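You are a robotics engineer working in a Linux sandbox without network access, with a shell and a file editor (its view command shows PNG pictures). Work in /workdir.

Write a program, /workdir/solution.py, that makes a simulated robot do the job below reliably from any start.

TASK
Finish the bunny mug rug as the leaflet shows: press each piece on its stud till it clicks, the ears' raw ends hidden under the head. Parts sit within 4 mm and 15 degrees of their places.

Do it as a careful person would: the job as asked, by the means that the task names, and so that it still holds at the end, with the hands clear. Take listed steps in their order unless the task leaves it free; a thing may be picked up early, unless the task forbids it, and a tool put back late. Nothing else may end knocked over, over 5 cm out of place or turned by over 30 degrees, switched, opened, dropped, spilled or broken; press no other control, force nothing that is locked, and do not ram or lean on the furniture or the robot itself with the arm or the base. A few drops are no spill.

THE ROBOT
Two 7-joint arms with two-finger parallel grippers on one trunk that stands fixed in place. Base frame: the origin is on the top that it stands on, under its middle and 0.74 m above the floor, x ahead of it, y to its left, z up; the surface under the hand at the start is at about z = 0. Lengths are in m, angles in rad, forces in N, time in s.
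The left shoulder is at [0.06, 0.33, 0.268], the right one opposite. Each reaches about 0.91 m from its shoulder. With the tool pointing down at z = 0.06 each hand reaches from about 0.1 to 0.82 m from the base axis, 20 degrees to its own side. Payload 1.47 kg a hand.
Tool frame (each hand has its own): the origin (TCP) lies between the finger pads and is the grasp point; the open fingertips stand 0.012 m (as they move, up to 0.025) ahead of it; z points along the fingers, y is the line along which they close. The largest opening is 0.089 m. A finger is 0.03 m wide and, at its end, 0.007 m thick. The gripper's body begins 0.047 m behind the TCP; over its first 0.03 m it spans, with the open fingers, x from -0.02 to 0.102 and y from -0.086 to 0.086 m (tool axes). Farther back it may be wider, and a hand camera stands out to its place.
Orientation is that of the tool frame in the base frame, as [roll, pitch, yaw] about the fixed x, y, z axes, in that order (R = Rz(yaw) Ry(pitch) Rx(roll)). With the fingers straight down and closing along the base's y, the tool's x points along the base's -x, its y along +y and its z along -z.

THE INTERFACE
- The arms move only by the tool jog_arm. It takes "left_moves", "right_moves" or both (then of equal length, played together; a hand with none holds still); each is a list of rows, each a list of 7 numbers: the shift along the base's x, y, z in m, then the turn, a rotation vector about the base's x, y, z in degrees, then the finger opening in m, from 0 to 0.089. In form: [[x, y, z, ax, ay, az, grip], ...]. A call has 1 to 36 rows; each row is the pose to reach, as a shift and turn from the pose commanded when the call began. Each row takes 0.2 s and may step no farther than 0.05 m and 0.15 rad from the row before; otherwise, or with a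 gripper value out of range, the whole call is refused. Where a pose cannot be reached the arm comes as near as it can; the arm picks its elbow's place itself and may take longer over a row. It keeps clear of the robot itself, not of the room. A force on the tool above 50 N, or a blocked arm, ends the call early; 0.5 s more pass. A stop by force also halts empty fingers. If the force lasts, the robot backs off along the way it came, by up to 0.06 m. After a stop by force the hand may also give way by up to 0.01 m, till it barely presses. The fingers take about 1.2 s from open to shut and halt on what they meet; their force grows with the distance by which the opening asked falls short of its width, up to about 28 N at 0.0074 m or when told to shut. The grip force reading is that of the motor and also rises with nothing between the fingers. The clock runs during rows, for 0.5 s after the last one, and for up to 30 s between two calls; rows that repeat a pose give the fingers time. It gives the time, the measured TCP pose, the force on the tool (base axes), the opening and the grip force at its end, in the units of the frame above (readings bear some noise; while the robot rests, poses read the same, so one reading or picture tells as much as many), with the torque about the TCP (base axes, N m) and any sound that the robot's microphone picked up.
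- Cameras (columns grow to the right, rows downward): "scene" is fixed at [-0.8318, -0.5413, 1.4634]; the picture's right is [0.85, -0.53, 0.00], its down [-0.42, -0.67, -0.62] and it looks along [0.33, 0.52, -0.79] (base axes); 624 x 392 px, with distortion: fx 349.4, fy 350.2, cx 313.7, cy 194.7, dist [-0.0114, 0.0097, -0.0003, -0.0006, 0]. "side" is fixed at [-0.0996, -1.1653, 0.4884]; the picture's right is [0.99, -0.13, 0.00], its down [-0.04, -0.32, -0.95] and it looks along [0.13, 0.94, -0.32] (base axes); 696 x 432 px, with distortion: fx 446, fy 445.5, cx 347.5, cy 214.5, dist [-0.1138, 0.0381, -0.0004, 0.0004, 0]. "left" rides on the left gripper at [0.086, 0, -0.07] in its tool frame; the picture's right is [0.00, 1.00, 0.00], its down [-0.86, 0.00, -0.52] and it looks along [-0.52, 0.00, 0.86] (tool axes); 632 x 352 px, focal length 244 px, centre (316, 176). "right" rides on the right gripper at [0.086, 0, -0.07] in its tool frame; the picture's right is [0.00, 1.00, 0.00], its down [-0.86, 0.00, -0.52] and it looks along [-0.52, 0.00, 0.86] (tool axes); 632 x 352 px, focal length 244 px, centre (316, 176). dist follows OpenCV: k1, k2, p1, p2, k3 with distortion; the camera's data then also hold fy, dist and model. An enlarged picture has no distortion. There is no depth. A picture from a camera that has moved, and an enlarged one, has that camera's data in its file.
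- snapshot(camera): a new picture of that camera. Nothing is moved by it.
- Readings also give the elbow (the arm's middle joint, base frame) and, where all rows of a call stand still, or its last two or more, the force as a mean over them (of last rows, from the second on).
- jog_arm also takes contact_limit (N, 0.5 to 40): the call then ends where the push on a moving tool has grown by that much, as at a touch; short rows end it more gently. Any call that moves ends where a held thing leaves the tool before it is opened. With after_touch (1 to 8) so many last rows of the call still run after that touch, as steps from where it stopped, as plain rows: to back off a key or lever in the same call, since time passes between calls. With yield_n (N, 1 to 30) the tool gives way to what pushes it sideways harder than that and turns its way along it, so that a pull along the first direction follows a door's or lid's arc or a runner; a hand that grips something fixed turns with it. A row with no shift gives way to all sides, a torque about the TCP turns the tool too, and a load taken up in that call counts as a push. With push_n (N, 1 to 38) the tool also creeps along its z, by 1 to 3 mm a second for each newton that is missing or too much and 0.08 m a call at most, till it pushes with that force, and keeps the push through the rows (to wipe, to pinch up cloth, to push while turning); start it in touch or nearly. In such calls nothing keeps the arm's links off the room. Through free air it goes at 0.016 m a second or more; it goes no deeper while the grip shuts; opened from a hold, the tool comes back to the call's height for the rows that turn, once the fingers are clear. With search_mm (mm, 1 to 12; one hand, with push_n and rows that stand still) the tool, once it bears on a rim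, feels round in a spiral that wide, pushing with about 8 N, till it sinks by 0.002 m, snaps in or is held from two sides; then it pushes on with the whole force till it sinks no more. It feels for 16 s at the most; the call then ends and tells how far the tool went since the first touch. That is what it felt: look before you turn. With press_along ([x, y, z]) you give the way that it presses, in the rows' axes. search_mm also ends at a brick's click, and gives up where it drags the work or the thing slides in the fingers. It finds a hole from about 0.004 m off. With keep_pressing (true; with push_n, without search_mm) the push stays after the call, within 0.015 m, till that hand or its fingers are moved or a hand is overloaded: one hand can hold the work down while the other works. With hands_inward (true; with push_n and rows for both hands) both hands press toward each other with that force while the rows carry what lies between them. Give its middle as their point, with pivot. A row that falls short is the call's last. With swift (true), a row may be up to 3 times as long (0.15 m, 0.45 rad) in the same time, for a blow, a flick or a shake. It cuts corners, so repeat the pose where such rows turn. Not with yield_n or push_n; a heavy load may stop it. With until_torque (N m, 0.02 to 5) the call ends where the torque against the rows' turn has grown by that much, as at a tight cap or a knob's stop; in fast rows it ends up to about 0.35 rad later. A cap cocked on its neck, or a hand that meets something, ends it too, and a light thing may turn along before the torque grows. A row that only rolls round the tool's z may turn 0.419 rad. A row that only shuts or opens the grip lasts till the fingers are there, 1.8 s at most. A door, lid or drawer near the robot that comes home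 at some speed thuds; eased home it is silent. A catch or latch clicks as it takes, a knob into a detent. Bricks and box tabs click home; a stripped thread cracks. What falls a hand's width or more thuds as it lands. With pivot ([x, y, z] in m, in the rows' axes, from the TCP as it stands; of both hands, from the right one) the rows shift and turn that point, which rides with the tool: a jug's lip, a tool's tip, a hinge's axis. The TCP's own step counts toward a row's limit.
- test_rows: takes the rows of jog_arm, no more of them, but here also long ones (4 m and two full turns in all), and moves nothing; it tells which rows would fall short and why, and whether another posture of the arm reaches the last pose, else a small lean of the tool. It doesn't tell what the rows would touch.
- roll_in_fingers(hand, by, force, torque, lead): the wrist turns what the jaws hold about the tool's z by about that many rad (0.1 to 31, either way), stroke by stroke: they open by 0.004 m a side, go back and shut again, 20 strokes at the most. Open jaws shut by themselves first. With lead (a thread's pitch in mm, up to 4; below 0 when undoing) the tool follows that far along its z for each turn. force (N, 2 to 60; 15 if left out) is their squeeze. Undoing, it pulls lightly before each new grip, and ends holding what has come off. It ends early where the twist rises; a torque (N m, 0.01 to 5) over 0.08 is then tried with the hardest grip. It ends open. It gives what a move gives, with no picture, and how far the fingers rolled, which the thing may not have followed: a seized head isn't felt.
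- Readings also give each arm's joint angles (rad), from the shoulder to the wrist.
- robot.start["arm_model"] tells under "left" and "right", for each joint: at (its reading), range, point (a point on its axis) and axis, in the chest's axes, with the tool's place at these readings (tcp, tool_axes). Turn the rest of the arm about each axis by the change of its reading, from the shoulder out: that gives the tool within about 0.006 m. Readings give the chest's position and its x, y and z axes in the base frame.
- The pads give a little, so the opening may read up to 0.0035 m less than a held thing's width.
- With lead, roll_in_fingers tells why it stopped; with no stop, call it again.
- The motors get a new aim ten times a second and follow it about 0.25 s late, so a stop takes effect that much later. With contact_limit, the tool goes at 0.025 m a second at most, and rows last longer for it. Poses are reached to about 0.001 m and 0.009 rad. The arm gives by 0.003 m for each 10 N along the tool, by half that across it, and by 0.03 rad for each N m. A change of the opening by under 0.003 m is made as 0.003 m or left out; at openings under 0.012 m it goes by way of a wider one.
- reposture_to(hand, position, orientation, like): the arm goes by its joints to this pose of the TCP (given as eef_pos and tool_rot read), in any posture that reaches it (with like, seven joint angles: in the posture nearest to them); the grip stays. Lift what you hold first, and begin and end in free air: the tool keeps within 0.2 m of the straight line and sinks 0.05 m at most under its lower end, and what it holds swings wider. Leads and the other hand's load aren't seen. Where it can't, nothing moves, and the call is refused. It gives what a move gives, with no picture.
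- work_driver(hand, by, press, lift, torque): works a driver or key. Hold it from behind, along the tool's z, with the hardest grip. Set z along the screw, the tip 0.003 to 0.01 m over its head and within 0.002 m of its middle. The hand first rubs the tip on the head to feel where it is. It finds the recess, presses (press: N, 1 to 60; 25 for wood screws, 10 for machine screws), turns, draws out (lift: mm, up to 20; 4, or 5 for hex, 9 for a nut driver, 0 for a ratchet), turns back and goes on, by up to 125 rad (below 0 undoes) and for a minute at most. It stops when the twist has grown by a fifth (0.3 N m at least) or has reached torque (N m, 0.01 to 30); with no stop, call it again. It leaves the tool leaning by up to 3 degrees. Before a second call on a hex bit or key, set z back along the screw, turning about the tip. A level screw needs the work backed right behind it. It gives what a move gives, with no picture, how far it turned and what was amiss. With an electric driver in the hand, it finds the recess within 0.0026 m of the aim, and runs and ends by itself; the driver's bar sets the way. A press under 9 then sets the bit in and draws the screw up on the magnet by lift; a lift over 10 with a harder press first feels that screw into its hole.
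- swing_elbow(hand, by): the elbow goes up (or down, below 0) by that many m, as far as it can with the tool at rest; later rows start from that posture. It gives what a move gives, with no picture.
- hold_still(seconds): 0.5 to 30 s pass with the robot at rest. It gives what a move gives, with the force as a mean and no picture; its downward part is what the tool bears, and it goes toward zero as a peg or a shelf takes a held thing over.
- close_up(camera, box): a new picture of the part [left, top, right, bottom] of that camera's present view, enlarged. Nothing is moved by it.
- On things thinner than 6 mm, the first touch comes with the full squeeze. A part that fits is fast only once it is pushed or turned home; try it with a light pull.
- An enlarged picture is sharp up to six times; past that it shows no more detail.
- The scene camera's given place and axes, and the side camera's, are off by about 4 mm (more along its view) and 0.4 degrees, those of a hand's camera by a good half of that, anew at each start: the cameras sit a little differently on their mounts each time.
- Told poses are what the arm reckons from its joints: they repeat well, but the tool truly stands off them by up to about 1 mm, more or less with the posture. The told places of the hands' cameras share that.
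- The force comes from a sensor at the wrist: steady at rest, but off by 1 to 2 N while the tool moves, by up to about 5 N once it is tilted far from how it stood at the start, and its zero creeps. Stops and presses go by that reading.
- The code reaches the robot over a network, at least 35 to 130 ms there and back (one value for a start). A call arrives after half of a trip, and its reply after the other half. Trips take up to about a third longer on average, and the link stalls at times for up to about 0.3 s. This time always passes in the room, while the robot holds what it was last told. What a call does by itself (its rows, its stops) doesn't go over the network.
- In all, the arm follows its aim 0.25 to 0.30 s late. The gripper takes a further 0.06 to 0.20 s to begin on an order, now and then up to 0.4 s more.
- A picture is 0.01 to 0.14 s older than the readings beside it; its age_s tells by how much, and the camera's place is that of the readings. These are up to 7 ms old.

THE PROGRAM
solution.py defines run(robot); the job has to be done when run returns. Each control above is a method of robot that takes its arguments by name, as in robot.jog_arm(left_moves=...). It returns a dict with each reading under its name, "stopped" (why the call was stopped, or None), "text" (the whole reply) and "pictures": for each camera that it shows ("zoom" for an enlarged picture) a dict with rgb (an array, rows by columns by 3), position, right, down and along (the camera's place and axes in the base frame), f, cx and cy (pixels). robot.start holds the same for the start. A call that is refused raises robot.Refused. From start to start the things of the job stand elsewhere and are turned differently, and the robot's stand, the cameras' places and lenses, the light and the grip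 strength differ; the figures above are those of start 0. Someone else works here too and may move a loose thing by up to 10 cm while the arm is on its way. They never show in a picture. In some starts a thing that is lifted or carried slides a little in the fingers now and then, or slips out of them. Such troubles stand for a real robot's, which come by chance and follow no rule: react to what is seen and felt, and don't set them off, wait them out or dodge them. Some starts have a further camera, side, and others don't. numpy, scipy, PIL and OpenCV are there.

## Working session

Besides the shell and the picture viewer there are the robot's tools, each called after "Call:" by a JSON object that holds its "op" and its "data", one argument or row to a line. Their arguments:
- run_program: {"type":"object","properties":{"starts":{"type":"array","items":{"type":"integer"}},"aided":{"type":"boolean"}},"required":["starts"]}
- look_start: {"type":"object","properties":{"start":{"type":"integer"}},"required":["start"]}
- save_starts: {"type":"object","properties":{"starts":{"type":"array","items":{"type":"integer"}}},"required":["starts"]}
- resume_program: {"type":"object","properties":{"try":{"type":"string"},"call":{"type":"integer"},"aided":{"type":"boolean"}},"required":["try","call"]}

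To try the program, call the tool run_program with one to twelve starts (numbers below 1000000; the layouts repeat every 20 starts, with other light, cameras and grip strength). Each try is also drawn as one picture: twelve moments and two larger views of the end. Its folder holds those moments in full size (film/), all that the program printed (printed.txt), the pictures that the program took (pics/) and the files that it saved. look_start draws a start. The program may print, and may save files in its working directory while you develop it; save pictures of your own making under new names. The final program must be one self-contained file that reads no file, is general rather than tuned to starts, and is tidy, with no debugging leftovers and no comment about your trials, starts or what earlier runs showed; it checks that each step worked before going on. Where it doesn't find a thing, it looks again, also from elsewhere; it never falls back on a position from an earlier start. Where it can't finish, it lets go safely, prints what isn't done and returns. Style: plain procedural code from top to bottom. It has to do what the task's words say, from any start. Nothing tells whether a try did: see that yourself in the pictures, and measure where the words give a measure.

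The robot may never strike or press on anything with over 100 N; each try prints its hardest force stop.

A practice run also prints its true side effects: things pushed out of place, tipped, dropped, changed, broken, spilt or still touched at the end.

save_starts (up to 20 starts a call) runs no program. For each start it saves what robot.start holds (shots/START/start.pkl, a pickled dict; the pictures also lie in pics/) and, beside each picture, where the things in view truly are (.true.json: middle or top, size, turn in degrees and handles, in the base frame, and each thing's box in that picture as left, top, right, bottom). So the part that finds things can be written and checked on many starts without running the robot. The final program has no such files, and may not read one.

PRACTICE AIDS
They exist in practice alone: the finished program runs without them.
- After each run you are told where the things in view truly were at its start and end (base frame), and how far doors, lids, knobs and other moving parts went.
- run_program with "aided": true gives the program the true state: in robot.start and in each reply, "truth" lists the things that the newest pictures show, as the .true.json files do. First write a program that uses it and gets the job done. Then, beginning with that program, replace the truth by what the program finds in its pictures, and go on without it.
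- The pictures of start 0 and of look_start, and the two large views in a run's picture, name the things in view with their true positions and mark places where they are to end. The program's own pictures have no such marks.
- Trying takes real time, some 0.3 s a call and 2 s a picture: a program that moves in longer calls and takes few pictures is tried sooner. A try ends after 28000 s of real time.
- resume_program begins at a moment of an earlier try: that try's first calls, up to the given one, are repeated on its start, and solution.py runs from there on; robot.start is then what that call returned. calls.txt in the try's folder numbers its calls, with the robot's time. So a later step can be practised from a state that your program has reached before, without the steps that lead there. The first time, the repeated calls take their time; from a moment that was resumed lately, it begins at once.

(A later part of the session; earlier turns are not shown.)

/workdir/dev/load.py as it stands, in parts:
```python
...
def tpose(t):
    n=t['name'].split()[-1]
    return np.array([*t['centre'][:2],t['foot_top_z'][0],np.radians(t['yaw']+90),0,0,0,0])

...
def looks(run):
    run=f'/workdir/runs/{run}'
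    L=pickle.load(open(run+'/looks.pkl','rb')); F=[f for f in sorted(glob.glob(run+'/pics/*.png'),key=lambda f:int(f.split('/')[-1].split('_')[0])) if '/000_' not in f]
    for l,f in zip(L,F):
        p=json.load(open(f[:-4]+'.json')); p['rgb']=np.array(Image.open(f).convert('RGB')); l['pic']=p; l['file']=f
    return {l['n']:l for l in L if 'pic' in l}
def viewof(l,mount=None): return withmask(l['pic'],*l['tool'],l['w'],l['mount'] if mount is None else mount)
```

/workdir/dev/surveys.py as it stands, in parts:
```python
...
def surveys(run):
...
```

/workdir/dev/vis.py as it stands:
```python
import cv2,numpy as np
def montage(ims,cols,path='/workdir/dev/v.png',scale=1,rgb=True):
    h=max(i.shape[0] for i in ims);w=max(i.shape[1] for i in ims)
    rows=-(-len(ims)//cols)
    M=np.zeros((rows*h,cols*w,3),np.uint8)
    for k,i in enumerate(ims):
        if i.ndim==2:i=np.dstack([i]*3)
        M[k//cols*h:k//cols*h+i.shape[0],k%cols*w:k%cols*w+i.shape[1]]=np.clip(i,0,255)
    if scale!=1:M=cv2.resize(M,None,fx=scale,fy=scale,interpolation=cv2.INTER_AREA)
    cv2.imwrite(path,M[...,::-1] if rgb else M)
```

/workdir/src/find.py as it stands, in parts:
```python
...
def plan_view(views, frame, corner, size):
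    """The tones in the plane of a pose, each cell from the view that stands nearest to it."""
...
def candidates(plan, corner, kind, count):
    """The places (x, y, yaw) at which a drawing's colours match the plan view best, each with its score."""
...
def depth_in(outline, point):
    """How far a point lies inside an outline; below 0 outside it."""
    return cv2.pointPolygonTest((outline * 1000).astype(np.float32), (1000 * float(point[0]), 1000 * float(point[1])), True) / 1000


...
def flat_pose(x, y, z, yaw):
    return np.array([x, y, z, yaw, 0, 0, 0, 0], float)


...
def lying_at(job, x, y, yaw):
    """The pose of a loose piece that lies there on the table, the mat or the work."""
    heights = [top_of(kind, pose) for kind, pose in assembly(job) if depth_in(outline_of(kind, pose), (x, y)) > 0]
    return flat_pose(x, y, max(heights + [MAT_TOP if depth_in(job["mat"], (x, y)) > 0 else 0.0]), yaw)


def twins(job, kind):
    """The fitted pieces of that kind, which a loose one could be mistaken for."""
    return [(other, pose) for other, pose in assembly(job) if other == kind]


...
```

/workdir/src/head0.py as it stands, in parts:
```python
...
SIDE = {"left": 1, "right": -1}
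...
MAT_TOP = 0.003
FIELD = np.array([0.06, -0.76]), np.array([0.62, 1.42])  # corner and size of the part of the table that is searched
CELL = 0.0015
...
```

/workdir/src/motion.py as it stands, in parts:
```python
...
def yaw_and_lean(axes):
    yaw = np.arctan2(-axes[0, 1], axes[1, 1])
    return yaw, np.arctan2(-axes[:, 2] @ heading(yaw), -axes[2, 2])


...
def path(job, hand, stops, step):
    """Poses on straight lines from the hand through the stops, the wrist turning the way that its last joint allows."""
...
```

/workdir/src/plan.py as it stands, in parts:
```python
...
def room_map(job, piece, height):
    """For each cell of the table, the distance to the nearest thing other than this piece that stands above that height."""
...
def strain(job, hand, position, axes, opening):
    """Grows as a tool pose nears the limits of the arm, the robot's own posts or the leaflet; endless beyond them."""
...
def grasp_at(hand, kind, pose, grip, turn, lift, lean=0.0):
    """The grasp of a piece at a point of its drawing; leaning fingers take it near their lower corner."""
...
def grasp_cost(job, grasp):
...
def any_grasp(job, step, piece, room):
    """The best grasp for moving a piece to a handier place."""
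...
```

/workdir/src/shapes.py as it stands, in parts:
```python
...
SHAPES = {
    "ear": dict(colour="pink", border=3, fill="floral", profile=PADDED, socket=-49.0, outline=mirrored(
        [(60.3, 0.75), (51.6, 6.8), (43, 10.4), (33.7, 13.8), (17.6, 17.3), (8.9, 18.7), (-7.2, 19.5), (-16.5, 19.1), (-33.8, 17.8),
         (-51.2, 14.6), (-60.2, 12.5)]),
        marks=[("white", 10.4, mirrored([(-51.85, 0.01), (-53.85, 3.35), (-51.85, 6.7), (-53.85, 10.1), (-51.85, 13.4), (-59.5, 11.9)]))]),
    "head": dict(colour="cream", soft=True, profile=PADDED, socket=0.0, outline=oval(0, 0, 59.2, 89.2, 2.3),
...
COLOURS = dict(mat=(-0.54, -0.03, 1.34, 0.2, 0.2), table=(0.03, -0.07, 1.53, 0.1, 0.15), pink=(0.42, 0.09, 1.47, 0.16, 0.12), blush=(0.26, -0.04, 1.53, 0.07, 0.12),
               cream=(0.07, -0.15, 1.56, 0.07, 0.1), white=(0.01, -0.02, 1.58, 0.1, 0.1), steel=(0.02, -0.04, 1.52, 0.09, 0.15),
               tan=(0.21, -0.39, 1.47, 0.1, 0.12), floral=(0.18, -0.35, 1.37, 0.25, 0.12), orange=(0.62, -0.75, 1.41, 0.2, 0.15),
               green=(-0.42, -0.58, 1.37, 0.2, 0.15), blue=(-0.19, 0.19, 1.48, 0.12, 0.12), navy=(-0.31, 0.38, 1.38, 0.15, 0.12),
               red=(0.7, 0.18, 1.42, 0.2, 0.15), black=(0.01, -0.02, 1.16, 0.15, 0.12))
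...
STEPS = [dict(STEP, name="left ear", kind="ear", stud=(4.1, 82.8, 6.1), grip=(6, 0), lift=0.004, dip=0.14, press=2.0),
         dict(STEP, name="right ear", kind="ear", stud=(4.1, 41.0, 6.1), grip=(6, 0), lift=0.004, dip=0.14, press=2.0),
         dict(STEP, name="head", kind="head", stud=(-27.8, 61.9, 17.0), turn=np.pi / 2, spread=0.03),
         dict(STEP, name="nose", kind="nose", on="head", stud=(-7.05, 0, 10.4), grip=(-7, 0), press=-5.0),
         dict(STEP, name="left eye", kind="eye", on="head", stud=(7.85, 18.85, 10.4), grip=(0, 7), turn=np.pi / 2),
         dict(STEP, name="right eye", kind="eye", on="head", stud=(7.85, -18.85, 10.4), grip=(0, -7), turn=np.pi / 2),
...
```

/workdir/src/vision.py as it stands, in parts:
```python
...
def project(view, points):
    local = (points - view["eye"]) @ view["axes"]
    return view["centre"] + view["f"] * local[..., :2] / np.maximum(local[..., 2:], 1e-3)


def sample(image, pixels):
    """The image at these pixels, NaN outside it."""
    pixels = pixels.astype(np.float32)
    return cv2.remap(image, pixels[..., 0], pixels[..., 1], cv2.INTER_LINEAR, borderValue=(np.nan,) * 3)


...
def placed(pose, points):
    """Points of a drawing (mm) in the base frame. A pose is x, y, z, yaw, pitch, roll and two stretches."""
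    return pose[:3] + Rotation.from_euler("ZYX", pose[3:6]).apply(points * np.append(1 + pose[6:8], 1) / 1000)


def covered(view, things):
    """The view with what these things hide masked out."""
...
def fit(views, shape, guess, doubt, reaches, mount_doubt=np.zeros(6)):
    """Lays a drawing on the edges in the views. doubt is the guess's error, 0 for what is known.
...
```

View /workdir/dev/v.png

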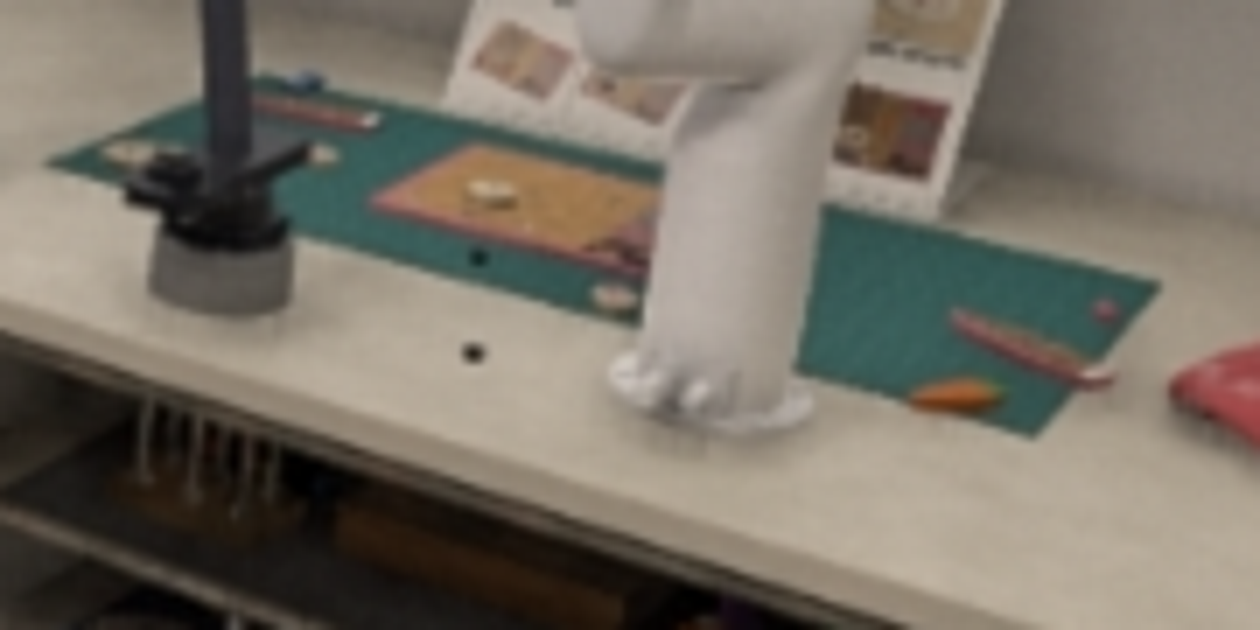

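```bash
cd /workdir; cat > dev/t36.py <<'E'
exec(open('/workdir/dev/load.py').read())
st=pickle.load(open('/workdir/shots/13/start.pkl','rb'))
job=dict(reading=st,hand='right',foot={h:np.array(st['arm_model'][h]['point'][0][:2]) for h in SIDE},leaflet=0.527,failed=[],done=[],loose=[],rug=flat_pose(.337,-.13,.003,0))
print(job['foot'])
step=STEPS[4]
for y in np.arange(-0.55,0.001,0.025):
    row=''
    for x in np.arange(-0.12,0.22,0.02):
        piece=dict(kind='eye',pose=flat_pose(x,y,0,0))
        best=min((max(strain(job,h,g[s],g['axes'],g['opening']) for s in('position','hover')),h,t,l) for h in SIDE for t in np.radians(np.arange(0,360,15)) for l in (0,-.26,-.42,.35) for g in [grasp_at(h,'eye',piece['pose'],(0,0),t,.003,l)])
        row+=f" {best[1][0]}{best[0]:4.1f}" if np.isfinite(best[0]) else '   -  '
    print(f'{y:6.3f}',row)
piece=dict(kind='eye',pose=flat_pose(.01,-.186,0,0))
g=any_grasp(job,step,piece,room_map(job,piece,0.002)); print(g, g and (np.degrees(yaw_and_lean(g['axes'])),grasp_cost(job,g)))
E
python3 dev/t36.py; cat dev/exp_reach2.py | tail -30; head -c 1500 dev/near.txt
```

```text
{'left': array([0.06, 0.33]), 'right': array([ 0.06, -0.33])}
-0.550  r 0.0 r 0.0 r 0.0 r 0.0 r 0.0 r 0.0 r 0.0 r 0.0 r 0.0 r 0.0 r 0.0 r 0.0 r 0.0 r 0.0 r 0.0 r 0.0 r 0.0
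-0.525  r 0.0 r 0.0 r 0.0 r 0.0 r 0.0 r 0.0 r 0.0 r 0.1 r 0.1 r 0.1 r 0.1 r 0.1 r 0.0 r 0.0 r 0.0 r 0.0 r 0.0
-0.500  r 0.0 r 0.0 r 0.0 r 0.0 r 0.1 r 0.1 r 0.1 r 0.1 r 0.1 r 0.2 r 0.1 r 0.1 r 0.1 r 0.1 r 0.1 r 0.0 r 0.0
-0.475  r 0.0 r 0.0 r 0.1 r 0.1 r 0.1 r 0.2 r 0.2 r 0.3 r 0.3 r 0.4 r 0.3 r 0.3 r 0.2 r 0.2 r 0.1 r 0.1 r 0.1
-0.450  r 0.0 r 0.1 r 0.1 r 0.2 r 0.2 r 0.4 r 0.5 r 0.7 r 0.8 r 0.8 r 0.8 r 0.7 r 0.5 r 0.4 r 0.2 r 0.2 r 0.1
-0.425  r 0.1 r 0.1 r 0.2 r 0.3 r 0.4 r 0.7 r 1.0 r 1.4   -     -     -   r 1.4 r 1.0 r 0.7 r 0.4 r 0.3 r 0.2
-0.400  r 0.1 r 0.1 r 0.2 r 0.4 r 0.8 r 1.3   -     -     -     -     -     -     -   r 1.3 r 0.8 r 0.4 r 0.2
-0.375  r 0.1 r 0.2 r 0.3 r 0.6 r 1.1   -     -     -     -     -     -     -     -     -   r 1.1 r 0.6 r 0.3
-0.350  r 0.1 r 0.2 r 0.4 r 0.8 r 1.5   -     -     -     -     -     -     -     -     -   r 1.5 r 0.8 r 0.4
-0.325  r 0.1 r 0.2 r 0.4 r 0.8 r 1.6   -     -     -     -     -     -     -     -     -   r 1.6 r 0.8 r 0.4
-0.300  r 0.1 r 0.2 r 0.4 r 0.7 r 1.4   -     -     -     -     -     -     -     -     -   r 1.4 r 0.7 r 0.4
-0.275  r 0.1 r 0.2 r 0.3 r 0.5 r 1.0   -     -     -     -     -     -     -     -     -   r 1.0 r 0.5 r 0.3
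-0.250  r 0.1 r 0.1 r 0.2 r 0.4 r 0.6 r 1.0 r 1.6   -     -     -     -     -   r 1.6 r 1.0 r 0.6 r 0.4 r 0.2
-0.225  r 0.0 r 0.1 r 0.1 r 0.2 r 0.4 r 0.5 r 0.8 r 1.2 r 1.3 r 1.3 r 1.3 r 1.0 r 0.8 r 0.5 r 0.4 r 0.2 r 0.1
-0.200  r 0.1 r 0.1 r 0.2 r 0.2 r 0.3 r 0.4 r 0.7 r 1.1 r 1.3 r 0.9 r 0.7 r 0.5 r 0.4 r 0.3 r 0.2 r 0.1 r 0.1
-0.175  r 0.1 r 0.1 r 0.2 r 0.3 r 0.4 r 0.5 r 0.6 r 0.8 r 0.8 r 0.6 r 0.5 r 0.4 r 0.2 r 0.1 r 0.1 r 0.1 r 0.0
-0.150  r 0.1 r 0.2 r 0.3 l 0.5 l 0.7 r 0.8 r 1.0 r 1.0 r 1.0 r 0.7 r 0.6 r 0.4 r 0.3 r 0.2 r 0.1 r 0.1 r 0.0
-0.125  l 0.1 l 0.2 l 0.3 l 0.4 l 0.6 l 0.8 l 1.1 l 1.3 l 1.3 l 1.0 l 0.8 l 0.6 r 0.4 r 0.2 r 0.1 r 0.1 r 0.0
-0.100  l 0.2 l 0.3 l 0.4 l 0.6 l 0.9 l 1.0 l 1.1 l 1.1 l 0.9 l 0.8 l 0.6 l 0.4 l 0.3 r 0.2 r 0.1 r 0.1 r 0.0
-0.075  l 0.3 l 0.4 l 0.7   -     -     -     -     -     -     -   l 0.8 l 0.5 l 0.3 l 0.2 r 0.1 r 0.1 r 0.0
-0.050  l 0.4 l 0.7   -     -     -     -     -     -     -     -     -   l 0.7 l 0.4 l 0.2 l 0.1 l 0.1 r 0.0
-0.025  r 0.5 r 0.9   -     -     -     -     -     -     -     -     -   l 0.9 l 0.5 r 0.3 r 0.1 r 0.1 r 0.0
 0.000  l 0.5 l 1.0   -     -     -     -     -     -     -     -     -   l 1.0 l 0.5 l 0.3 l 0.1 l 0.1 l 0.0
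{'hand': 'right', 'pose': array([ 0.01, -0.19,  0.  ,  0.  ,  0.  ,  0.  ,  0.  ,  0.  ]), 'position': array([ 0.01, -0.19,  0.03]), 'axes': array([[-0.79,  0.5 ,  0.35],
       [ 0.46,  0.87, -0.2 ],
       [-0.41,  0.  , -0.91]]), 'width': np.float64(0.013434003216312253), 'opening': np.float64(0.023434003216312255), 'hover': array([ 0.01, -0.19,  0.09]), 'fits': False} (array([-30.  , -24.06]), np.float64(1.0307238102035416))
        go(job,far,[0.33,-s*0.5,0.25],upright(np.pi))
        go(job,own,[0.38,s*0.33,0.2],upright(np.pi))
        F=np.append(job['foot'][own],0)
        rs=np.arange(0.30,0.075,-0.01)
        for rho in (0,45,90,135,165,-45,-90,-135,-165):
            P=np.array([0.38,s*0.33,0.2]);A=upright(np.pi+np.radians(rho))
            rep(own,P,A,[0,-0.3,0,2.3,0,1.1,s*np.radians(rho)])
            res=[]
            for lean in (-15,0,15,25,35,45):
                A=upright(np.pi+np.radians(rho),np.radians(lean))
                for z in (0.028,0.08):
                    k,why=first_bad(job,own,[(F+[r,0,z],A) for r in rs],0.05)
                    res.append(f'{rs[k-1]:.2f}{why}' if k else 'none'+why)
                res.append('|')
            print(own,'rho',rho,*res)
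        rep(own,np.array([0.38,s*0.33,0.2]),upright(np.pi),[0,-0.3,0,2.3,0,1.1,0])
        for k,b in enumerate((1.0,1.57,2.2)):
            P=np.append(job['foot'][own],0.25)+0.5*heading(s*b)
            rep(own,P,upright(s*b+np.pi),[-b,0.1,0,1.8,0,1.2,0]);print('parked',b,q(own))
            if k==0:
                go(job,far,[0.36,0,0.15],upright(s*np.pi/2-np.pi))
            res=[]
            for d in (-70,-45,-20,0,20,45):
                for z in (0.028,0.08):
                    k2,why=first_bad(job,far,[(F+r*heading(s*np.radians(d))+[0,0,z],upright(s*np.radians(d)+np.pi)) for r in rs[4:]],0.05)
                    res.append(f'{rs[4:][k2-1]:.2f}{why}' if k2 else 'none'+why)
                res.append('|')
            print(far,*res)
        go(job,far,[0.33,-s*0.2,0.25],upright(np.pi))
        travel(job,own,np.array([0.33,s*0.45,0.25]),upright(np.pi))
[(0.121, 1, 'eye', 0.149, -0.248, 44.0), (0.138, 11, 'nose', 0.198, -0.332, 90.0), (0.149, 10, 'nose', 0.205, -0.297, 72.0), (0.152, 5, 'carrot', 0.205, -0.283, 34.0), (0.154, 13, 'paw', 0.17, -0.222, 60.0), (0.155, 0, 'ear', 0.215, -0.325, 135.0), (0.155, 8, 'bow', 0.19, 0.246, 54.0), (0.163, 13, 'carrot', 0.163, -0.456, 146.0), (0.165, 5, 'head', 0.206, 0.254, 50.0), (0.17, 17, 'paw', 0.225, -0.29, 135.0), (0.176, 9, 'eye', 0.236, -0.332, 85.0), (0.179, 11, 'eye', 0.218, -0.245, 91.0), (0.18, 12, 'ear', 0.205, 0.223, 11.0), (0.18, 14, 'carrot', 0.239, -0.348, 1.0), (0.182, 2, 'eye', 0.237, -0.372, 0.0), (0.184, 16, 'carrot', 0.244, -0.325, 143.0), (0.186, 3, 'paw', 0.209, 0.218, 7.0), (0.187, 19, 'head', 0.228, 0.247, 113.0), (0.189, 14, 'eye', 0.245, -0.291, 126.0), (0.192, 15, 'paw', 0.25, 0.355, 73.0), (0.193, 1, 'ear', 0.247, -0.285, 77.0), (0.193, 6, 'paw', 0.239, -0.258, 120.0), (0.194, 5, 'eye', 0.254, -0.336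, 136.0), (0.194, 14, 'bow', 0.25, 0.29, 49.0), (0.195, 7, 'nose', 0.255, -0.327, 10.0), (0.195, 15, 'head', 0.214, 0.211, 170.0), (0.195, 17, 'head', 0.234, 0.243, 36.0), (0.196, 11, 'paw', 0.256, -0.329, 36.0), (0.197, 8, 'carrot', 0.255, -0.355, 116.0), (0.202, 6, 'bow', 0.262, 0.328, 97.0), (0.202, 8, 'paw', 0.202, -0.186, 43.0), (0.205, 9, 'nose', 0.265, -0.327, 1.0), (0.209, 19, 'paw', 0.261, -0.273, 68.0), (0.211, 0, 'paw', 0.244, -0.227, 136.0), (0.212, 3, 'carrot', 0.272, -0.317, 85.0), (0.212, 7, 'head', 0.194, 0.166, 166.0), (0.212, 13, 'head', 0.209, 
```

```bash
cd /workdir; cat > dev/t37.py <<'E'
exec(open('/workdir/dev/surveys.py').read())
def ev(s):
    job=s['job']; corner,size=FIELD; views=s['views']; job['foot']=dict(left=np.array([.06,.33]),right=np.array([.06,-.33]))
    plan=search_plan(job,views) if 'search_plan' in globals() else plan_view(views,flat_pose(0,0,0.012,0),corner,size)
    plan[int((job['leaflet']+0.03-corner[0])/CELL):]=np.nan
    out=[]
    for kind in sorted({st['kind'] for st in STEPS if st not in job['done']}):
        fitted=twins(job,kind)
        T=[t for t in s['truth'] if t['name'].endswith(kind) and all(np.hypot(*(np.array(t['centre'][:2])-p[:2]))>0.008 for _,p in fitted)]
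        vs=[covered(v,fitted) for v in views]
        doubt=np.array([0.003,0.003,0.002,0.08*bool(SHAPES[kind]["marks"]),0.08,0.08,0,0]); rows=[]
        for score,place in candidates(plan,corner,kind,8):
            rough,fits=lying_at(job,*place),[]
            for view in sorted(vs,key=lambda view:np.linalg.norm(view["eye"]-rough[:3]))[:2]:
                parallax=(view["eye"]-rough[:3])[:2]*(rough[2]-MAT_TOP)/view["eye"][2]
                fits.append(fit([view],SHAPES[kind],rough+np.pad(parallax,(0,6)),doubt,(5,2.5,1.2,0.8)))
            pose,match,_=max(fits,key=lambda r:r[1])
            t=[t for t in T if np.hypot(*(pose[:2]-t['centre'][:2]))<0.016]
            rows.append(dict(true=t[0]['tilt'] if t else -1,score=score,match=match,depth=depth_in(job['mat'],pose),z=rough[2],pose=pose,twin=sum(np.hypot(*(pose-p)[:2])<0.015 for _,p in fitted)))
        out.append(dict(run=s['run'],n=s['n'],kind=kind,T=[(t['centre'],t['tilt']) for t in T],need=sum(st['kind']==kind for st in STEPS)-len(fitted),rows=rows))
    return out
from multiprocessing import Pool
S=[s for r in sys.argv[2].split(',') for s in surveys(r)]
def f(i): return ev(S[i])
with Pool(2) as P: R=[x for r in P.map(f,range(len(S))) for x in r]
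pickle.dump(R,open(sys.argv[1],'wb'))
E
cat > dev/t38.py <<'E'
import pickle,sys,numpy as np
R=[r for f in sys.argv[1:] for r in pickle.load(open(f,'rb'))]
bel=lambda r:r['score']+r['match']+3*min(r['depth']+0.02,0)-0.3*r['twin']
mg=[]
for r in R:
    rows=sorted(r['rows'],key=lambda x:-bel(x)); t=[x for x in rows if x['true']>=0]; f=[x for x in rows if x['true']<0]
    n=min(len(r['T']),r['need'])
    if not n: continue
    m=(bel(t[n-1]) if len(t)>=n else -1)-bel(f[0]); mg.append(m)
    d=lambda x:f"s{x['score']:.2f} m{x['match']:.2f} d{x['depth']*1000:.0f} z{x['z']*1000:.0f} ({x['pose'][0]*1000:.0f},{x['pose'][1]*1000:.0f})"
    if m<0.15: print(r['run'],r['n'],r['kind'],f'{m:.2f}','TRUE',d(t[n-1])+f" t{t[n-1]['true']}" if len(t)>=n else r['T'],'FALSE',d(f[0]))
print(len(mg),np.percentile(mg,[1,5,10,50]).round(2))
for k in sorted({r['kind'] for r in R}):
    t=np.array([(x['score'],x['match']) for r in R if r['kind']==k for x in r['rows'] if x['true']>=0]); f=np.array([(x['score'],x['match'],bel(x)) for r in R if r['kind']==k for x in r['rows'] if x['true']<0])
    print(k,'true 5/50%',np.percentile(t,[5,50],axis=0).round(2).tolist(),'false 95/100%',np.percentile(f,[95,100],axis=0).round(2).tolist())
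E
time python3 dev/t37.py dev/s26.pkl 026_start13,026_start0,026_start16,026_start17,026_start18,026_start19 && python3 dev/t38.py dev/s26.pkl
```

```text
026_start13 308 head -1.49 TRUE [([0.193, 0.056, 0.01], 0)] FALSE s0.49 m0.07 d-42 z0 (261,-551)
81 [-0.12  0.29  0.38  0.79]
bow true 5/50% [[0.84, 0.5], [0.87, 0.66]] false 95/100% [[0.33, 0.07, 0.3], [0.34, 0.1, 0.32]]
carrot true 5/50% [[0.77, 0.55], [0.79, 0.68]] false 95/100% [[0.41, 0.2, 0.6], [0.42, 0.32, 0.73]]
ear true 5/50% [[0.65, 0.72], [0.72, 0.82]] false 95/100% [[0.48, 0.3, 0.73], [0.61, 0.37, 0.78]]
eye true 5/50% [[0.76, 0.37], [0.8, 0.54]] false 95/100% [[0.5, 0.44, 0.91], [0.54, 0.52, 1.01]]
head true 5/50% [[0.6, 0.62], [0.82, 0.74]] false 95/100% [[0.59, 0.11, 0.64], [0.65, 0.23, 0.75]]
nose true 5/50% [[0.65, 0.6], [0.87, 0.74]] false 95/100% [[0.61, 0.37, 0.9], [0.64, 0.46, 1.0]]
paw true 5/50% [[0.65, 0.4], [0.72, 0.67]] false 95/100% [[0.5, 0.2, 0.7], [0.57, 0.29, 0.79]]
real	2m7.987s
user	3m29.074s
sys	0m0.784s
```

```bash
cd /workdir; cat > dev/t39.py <<'E'
exec(open('/workdir/dev/surveys.py').read())
S=surveys(sys.argv[1]); ims=[]
for i in map(int,sys.argv[2].split(',')):
    s=S[i]; corner,size=FIELD
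    plan=plan_view(s['views'],flat_pose(0,0,0.012,0),corner,size)
    g=(plan[...,2]*10-plan[...,0]-plan[...,1])/3
    rgb=np.nan_to_num(np.exp(np.stack([g+plan[...,0],g,g+plan[...,1]],-1))-8)
    ims.append(np.clip(rgb,0,255).astype(np.uint8)[::-1,::-1])
Image.fromarray(np.vstack(ims)).save('/workdir/dev/v.png')
E
python3 dev/t39.py 026_start13 1,2,3
```

```text
(no output)
```

View /workdir/dev/v.png

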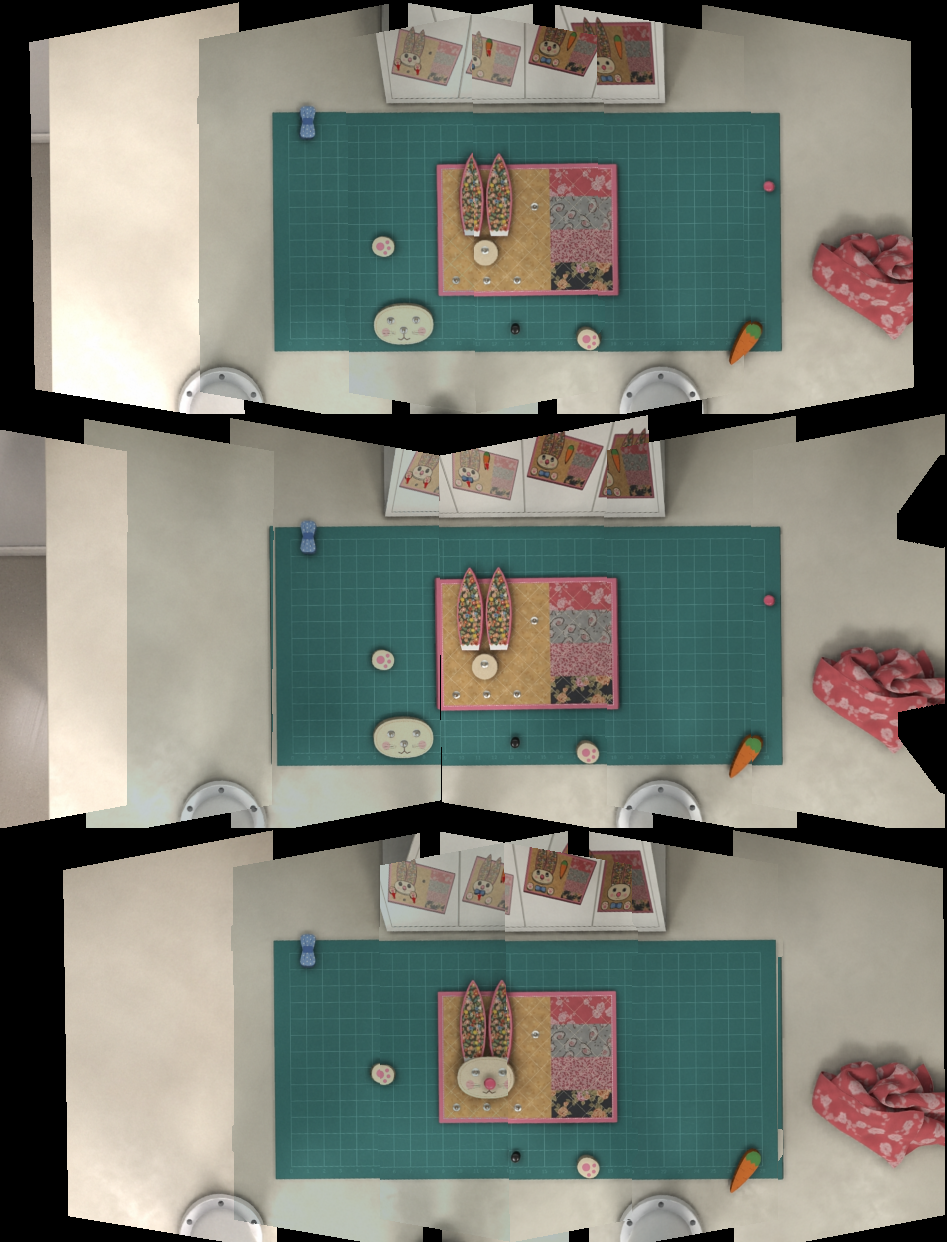

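```bash
cd /workdir; cat > dev/t40.py <<'E'
exec(open('/workdir/dev/load.py').read())
import os
D=[]
for run in sorted(os.listdir('runs')):
    if not run[:3] in('021','022','023','024','025','026') or not os.path.exists(f'runs/{run}/looks.pkl'): continue
    if run[:3]=='025': continue
    L=pickle.load(open(f'runs/{run}/looks.pkl','rb')); F=[f for f in sorted(glob.glob(f'runs/{run}/pics/*.png'),key=lambda f:int(f.split('/')[-1].split('_')[0])) if '/000_' not in f]
    for l,f in zip(L,F):
        if not(l.get('coarse') or 'kind' not in l): continue
        p=json.load(open(f[:-4]+'.json')); p['rgb']=np.array(Image.open(f).convert('RGB')); l['pic']=p
        v=viewof(l); m=v['tones'][(v['tones'][...,0]<-0.35)&(np.abs(v['tones'][...,1])<0.25)]
        if len(m)<20000: continue
        cast=np.median(m,0)-COLOURS['mat'][:3]
        for t in l['truth'] or []:
            k=t['name'].split()[-1]
            if k not in SHAPES or k=='rug' or t['tilt']>3 or t['foot_top_z'][0]>0.005: continue
            spots=dict(head=[('cream',(20,0)),('cream',(-22,0)),('cream',(8,34)),('blush',(-11,27)),('blush',(-11,-27))],paw=[('cream',(-5,11)),('cream',(-5,-11)),('pink',(-4,0))],carrot=[('orange',(0,0)),('green',(27,0))],bow=[('navy',(0,0))],nose=[('red',(0,0))],eye=[('black',(2,2))]).get(k,[])
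            for c,xy in spots:
                px=project(v,placed(tpose(t),np.array([[*xy,10.]])))
                if (sample(v['hidden'],px[None])==0).all(): D.append((run,l['n'],k,c,'kind' not in l,cast,sample(v['tones'],px[None])[0,0]-COLOURS[c][:3]))
pickle.dump(D,open('dev/t40.pkl','wb'))
E
python3 dev/t40.py; cat > dev/t41.py <<'E'
import pickle,numpy as np
np.set_printoptions(suppress=True,precision=3,linewidth=200)
D=pickle.load(open('/workdir/dev/t40.pkl','rb'))
for sv in(True,False):
  print('survey' if sv else 'close')
  for c in ('cream','blush','pink','orange','green','navy','red','black'):
    X=np.array([d[5] for d in D if d[3]==c and d[4]==sv]); Y=np.array([d[6] for d in D if d[3]==c and d[4]==sv]); ok=np.isfinite(Y).all(1); X,Y=X[ok],Y[ok]
    A=np.c_[X,np.ones(len(X))]; B=np.linalg.lstsq(A,Y,rcond=None)[0]
    print(c,len(X),'raw',Y.mean(0),Y.std(0),'corr',(Y-X).mean(0),(Y-X).std(0),'reg',(Y-A@B).std(0),'coef',B[:3,0],B[:3,1],B[:3,2])
  print('cast',X.mean(0),X.std(0),np.corrcoef(X.T)[2])
E
python3 dev/t41.py
```

```text
survey
cream 464 raw [-0.003  0.01  -0.009] [0.068 0.036 0.061] corr [-0.012  0.009 -0.009] [0.066 0.025 0.05 ] reg [0.064 0.025 0.049] coef [ 0.818  0.129 -0.297] [-0.058  0.936  0.018] [-0.079 -0.211  0.842]
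blush 112 raw [-0.036 -0.016 -0.008] [0.084 0.042 0.054] corr [-0.039 -0.022  0.002] [0.081 0.034 0.04 ] reg [0.078 0.033 0.039] coef [ 0.781 -0.09  -0.423] [-0.15   0.735  0.039] [0.21  0.149 0.813]
pink 150 raw [0.015 0.015 0.04 ] [0.091 0.063 0.048] corr [0.003 0.016 0.038] [0.09  0.062 0.035] reg [0.082 0.059 0.034] coef [ 0.66  -0.534 -0.776] [-0.205  0.562 -0.271] [-0.255 -0.096  0.877]
orange 61 raw [-0.04   0.028 -0.026] [0.146 0.098 0.031] corr [-0.056  0.033 -0.013] [0.14  0.091 0.015] reg [0.137 0.088 0.012] coef [ 1.308 -0.633 -0.49 ] [-0.608  1.104  0.434] [0.465 0.465 0.932]
green 64 raw [ 0.007  0.01  -0.006] [0.074 0.068 0.036] corr [-0.006  0.013  0.006] [0.079 0.061 0.023] reg [0.074 0.06  0.021] coef [ 0.105  0.353 -0.042] [-0.36   0.98   0.232] [0.394 0.415 1.001]
navy 72 raw [ 0.017 -0.021  0.012] [0.049 0.057 0.047] corr [ 0.011 -0.023  0.014] [0.034 0.048 0.027] reg [0.034 0.047 0.026] coef [ 0.859 -0.112 -0.022] [0.3   1.324 0.069] [-0.028 -0.017  0.864]
red 67 raw [-0.102 -0.026  0.023] [0.256 0.063 0.051] corr [-0.107 -0.028  0.035] [0.253 0.059 0.035] reg [0.249 0.059 0.034] coef [ 1.642 -0.294 -1.179] [ 0.238  1.129 -0.247] [0.042 0.223 1.233]
black 188 raw [-0.086 -0.01   0.069] [0.174 0.029 0.093] corr [-0.093 -0.013  0.08 ] [0.173 0.019 0.091] reg [0.171 0.019 0.089] coef [ 0.317 -0.856  0.528] [ 0.027  1.014 -0.013] [-0.648 -0.653  0.801]
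cast [ 0.006  0.003 -0.011] [0.031 0.023 0.036] [0.244 0.081 1.   ]
close
cream 271 raw [ 0.003  0.004 -0.008] [0.028 0.027 0.036] corr [-0.002  0.002 -0.001] [0.02  0.008 0.015] reg [0.016 0.007 0.014] coef [ 0.619 -0.174 -0.113] [-0.063  0.93   0.09 ] [-0.056 -0.111  0.939]
blush 85 raw [ 0.004  0.005 -0.005] [0.032 0.022 0.041] corr [ 0.003 -0.002 -0.004] [0.03  0.009 0.025] reg [0.024 0.008 0.025] coef [ 0.682 -0.223 -0.335] [-0.006  0.893  0.039] [ 0.11  -0.06   0.862]
pink 72 raw [0.049 0.042 0.024] [0.059 0.043 0.039] corr [0.038 0.041 0.035] [0.058 0.033 0.016] reg [0.049 0.03  0.016] coef [ 0.453 -0.188 -0.733] [-0.191  0.968 -0.325] [-0.024  0.001  1.016]
orange 39 raw [-0.03   0.024 -0.029] [0.029 0.034 0.033] corr [-0.046  0.022 -0.009] [0.013 0.016 0.008] reg [0.008 0.015 0.007] coef [ 0.655 -0.311 -0.133] [-0.108  1.059  0.036] [0.046 0.117 1.022]
green 39 raw [-0.012  0.005 -0.016] [0.031 0.029 0.033] corr [-0.029  0.006  0.005] [0.012 0.011 0.011] reg [0.01  0.011 0.01 ] coef [ 0.765 -0.268  0.004] [ 0.009  0.996 -0.069] [0.023 0.073 1.   ]
navy 43 raw [ 0.006  0.002 -0.002] [0.028 0.03  0.034] corr [ 0.011 -0.009  0.006] [0.013 0.007 0.011] reg [0.01  0.006 0.01 ] coef [ 0.728 -0.161 -0.03 ] [-0.104  0.918  0.022] [-0.089  0.013  0.95 ]
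red 41 raw [0.039 0.016 0.025] [0.102 0.043 0.048] corr [0.028 0.013 0.029] [0.104 0.036 0.023] reg [0.086 0.031 0.02 ] coef [-0.391 -1.252 -1.086] [-0.473  0.563 -0.242] [0.151 0.138 1.246]
black 65 raw [ 0.01  -0.014  0.035] [0.086 0.032 0.102] corr [ 0.001 -0.014  0.044] [0.081 0.018 0.098] reg [0.08  0.018 0.095] coef [ 0.567 -0.684  0.074] [0.051 1.112 0.063] [0.884 0.71  0.69 ]
cast [ 0.009 -0.    -0.009] [0.034 0.024 0.034] [0.109 0.196 1.   ]
```

```bash
cd /workdir; cat > dev/t42.py <<'E'
exec(open('/workdir/dev/surveys.py').read())
S=surveys('026_start13')
for s in S[:3]:
    corner,size=FIELD
    plan=plan_view(s['views'],flat_pose(0,0,0.012,0),corner,size)
    t=[t for t in s['truth'] if t['name'].endswith('head')][0]; P=tpose(t)
    for c,xy in [('cream',(20,0)),('cream',(-22,0)),('cream',(8,34)),('blush',(-11,27)),('blush',(-11,-27)),('mat',(0,52)),('mat',(36,0))]:
        q=placed(P,np.array([*xy,0.]))[:2]; i=np.round((q-corner)/CELL).astype(int); print(c,plan[i[0],i[1]]-COLOURS[c][:3],end=' ')
    i=np.round((P[:2]-0.1-corner)/CELL).astype(int).clip(0); print(candidates(plan[i[0]:i[0]+130,i[1]:i[1]+130],corner+i*CELL,'head',1))
    for v in s['views']:
        m=v['tones'][(v['tones'][...,0]<-0.35)&(np.abs(v['tones'][...,1])<0.25)]
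        print('   ',v['eye'],len(m),np.median(m,0)-COLOURS['mat'][:3] if len(m) else '')
E
python3 dev/t42.py
```

```text
cream [-0.01  0.   -0.04] cream [-0.01  0.01 -0.04] cream [-0.03  0.01 -0.03] blush [-0.11 -0.03 -0.02] blush [-0.07  0.    0.02] mat [ 0.01 -0.02 -0.05] mat [ 0.04 -0.01 -0.05] [(np.float64(0.693863116450181), array([0.21, 0.18, 3.46]))]
    [0.36 0.09 0.32] 100216 [0.04 0.   0.11]
    [0.36 0.31 0.32] 36262 [0.04 0.   0.07]
    [0.36 0.53 0.32] 0 
    [ 0.36 -0.19  0.32] 75072 [ 0.02 -0.   -0.02]
    [ 0.36 -0.41  0.32] 103952 [ 0.03 -0.01  0.01]
    [ 0.36 -0.63  0.32] 11518 [ 0.03 -0.01  0.  ]
cream [-0.11  0.02  0.01] cream [-0.05  0.04 -0.08] cream [-0.09  0.    0.  ] blush [-0.13  0.    0.01] blush [-0.15 -0.01  0.01] mat [0.02 0.01 0.01] mat [ 0.03 -0.01 -0.11] [(np.float64(0.43473884361365495), array([0.19, 0.05, 0.  ]))]
    [0.36 0.03 0.32] 95486 [0.04 0.   0.09]
    [0.36 0.25 0.32] 61286 [0.04 0.   0.06]
    [0.36 0.47 0.32] 0 
    [ 0.36 -0.13  0.32] 63322 [ 0.03 -0.    0.01]
    [ 0.36 -0.35  0.32] 111735 [ 0.02 -0.01  0.02]
    [ 0.36 -0.57  0.32] 36047 [ 0.02 -0.01  0.02]
cream [-0.09  0.    0.01] cream [-0.06  0.01 -0.05] cream [-0.06  0.   -0.  ] blush [-0.1   0.01 -0.01] blush [-0.11 -0.01 -0.  ] mat [ 0.03 -0.01 -0.01] mat [ 0.05 -0.01 -0.11] [(np.float64(0.5319955476115429), array([0.19, 0.05, 0.  ]))]
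    [ 0.36 -0.14  0.32] 64167 [ 0.02 -0.   -0.02]
    [ 0.36 -0.36  0.32] 107307 [ 0.03 -0.01  0.02]
    [ 0.36 -0.58  0.32] 35865 [ 0.02 -0.01  0.01]
    [0.36 0.14 0.32] 102528 [0.03 0.   0.09]
    [0.36 0.36 0.32] 20096 [0.04 0.   0.07]
    [0.36 0.58 0.32] 0 
```

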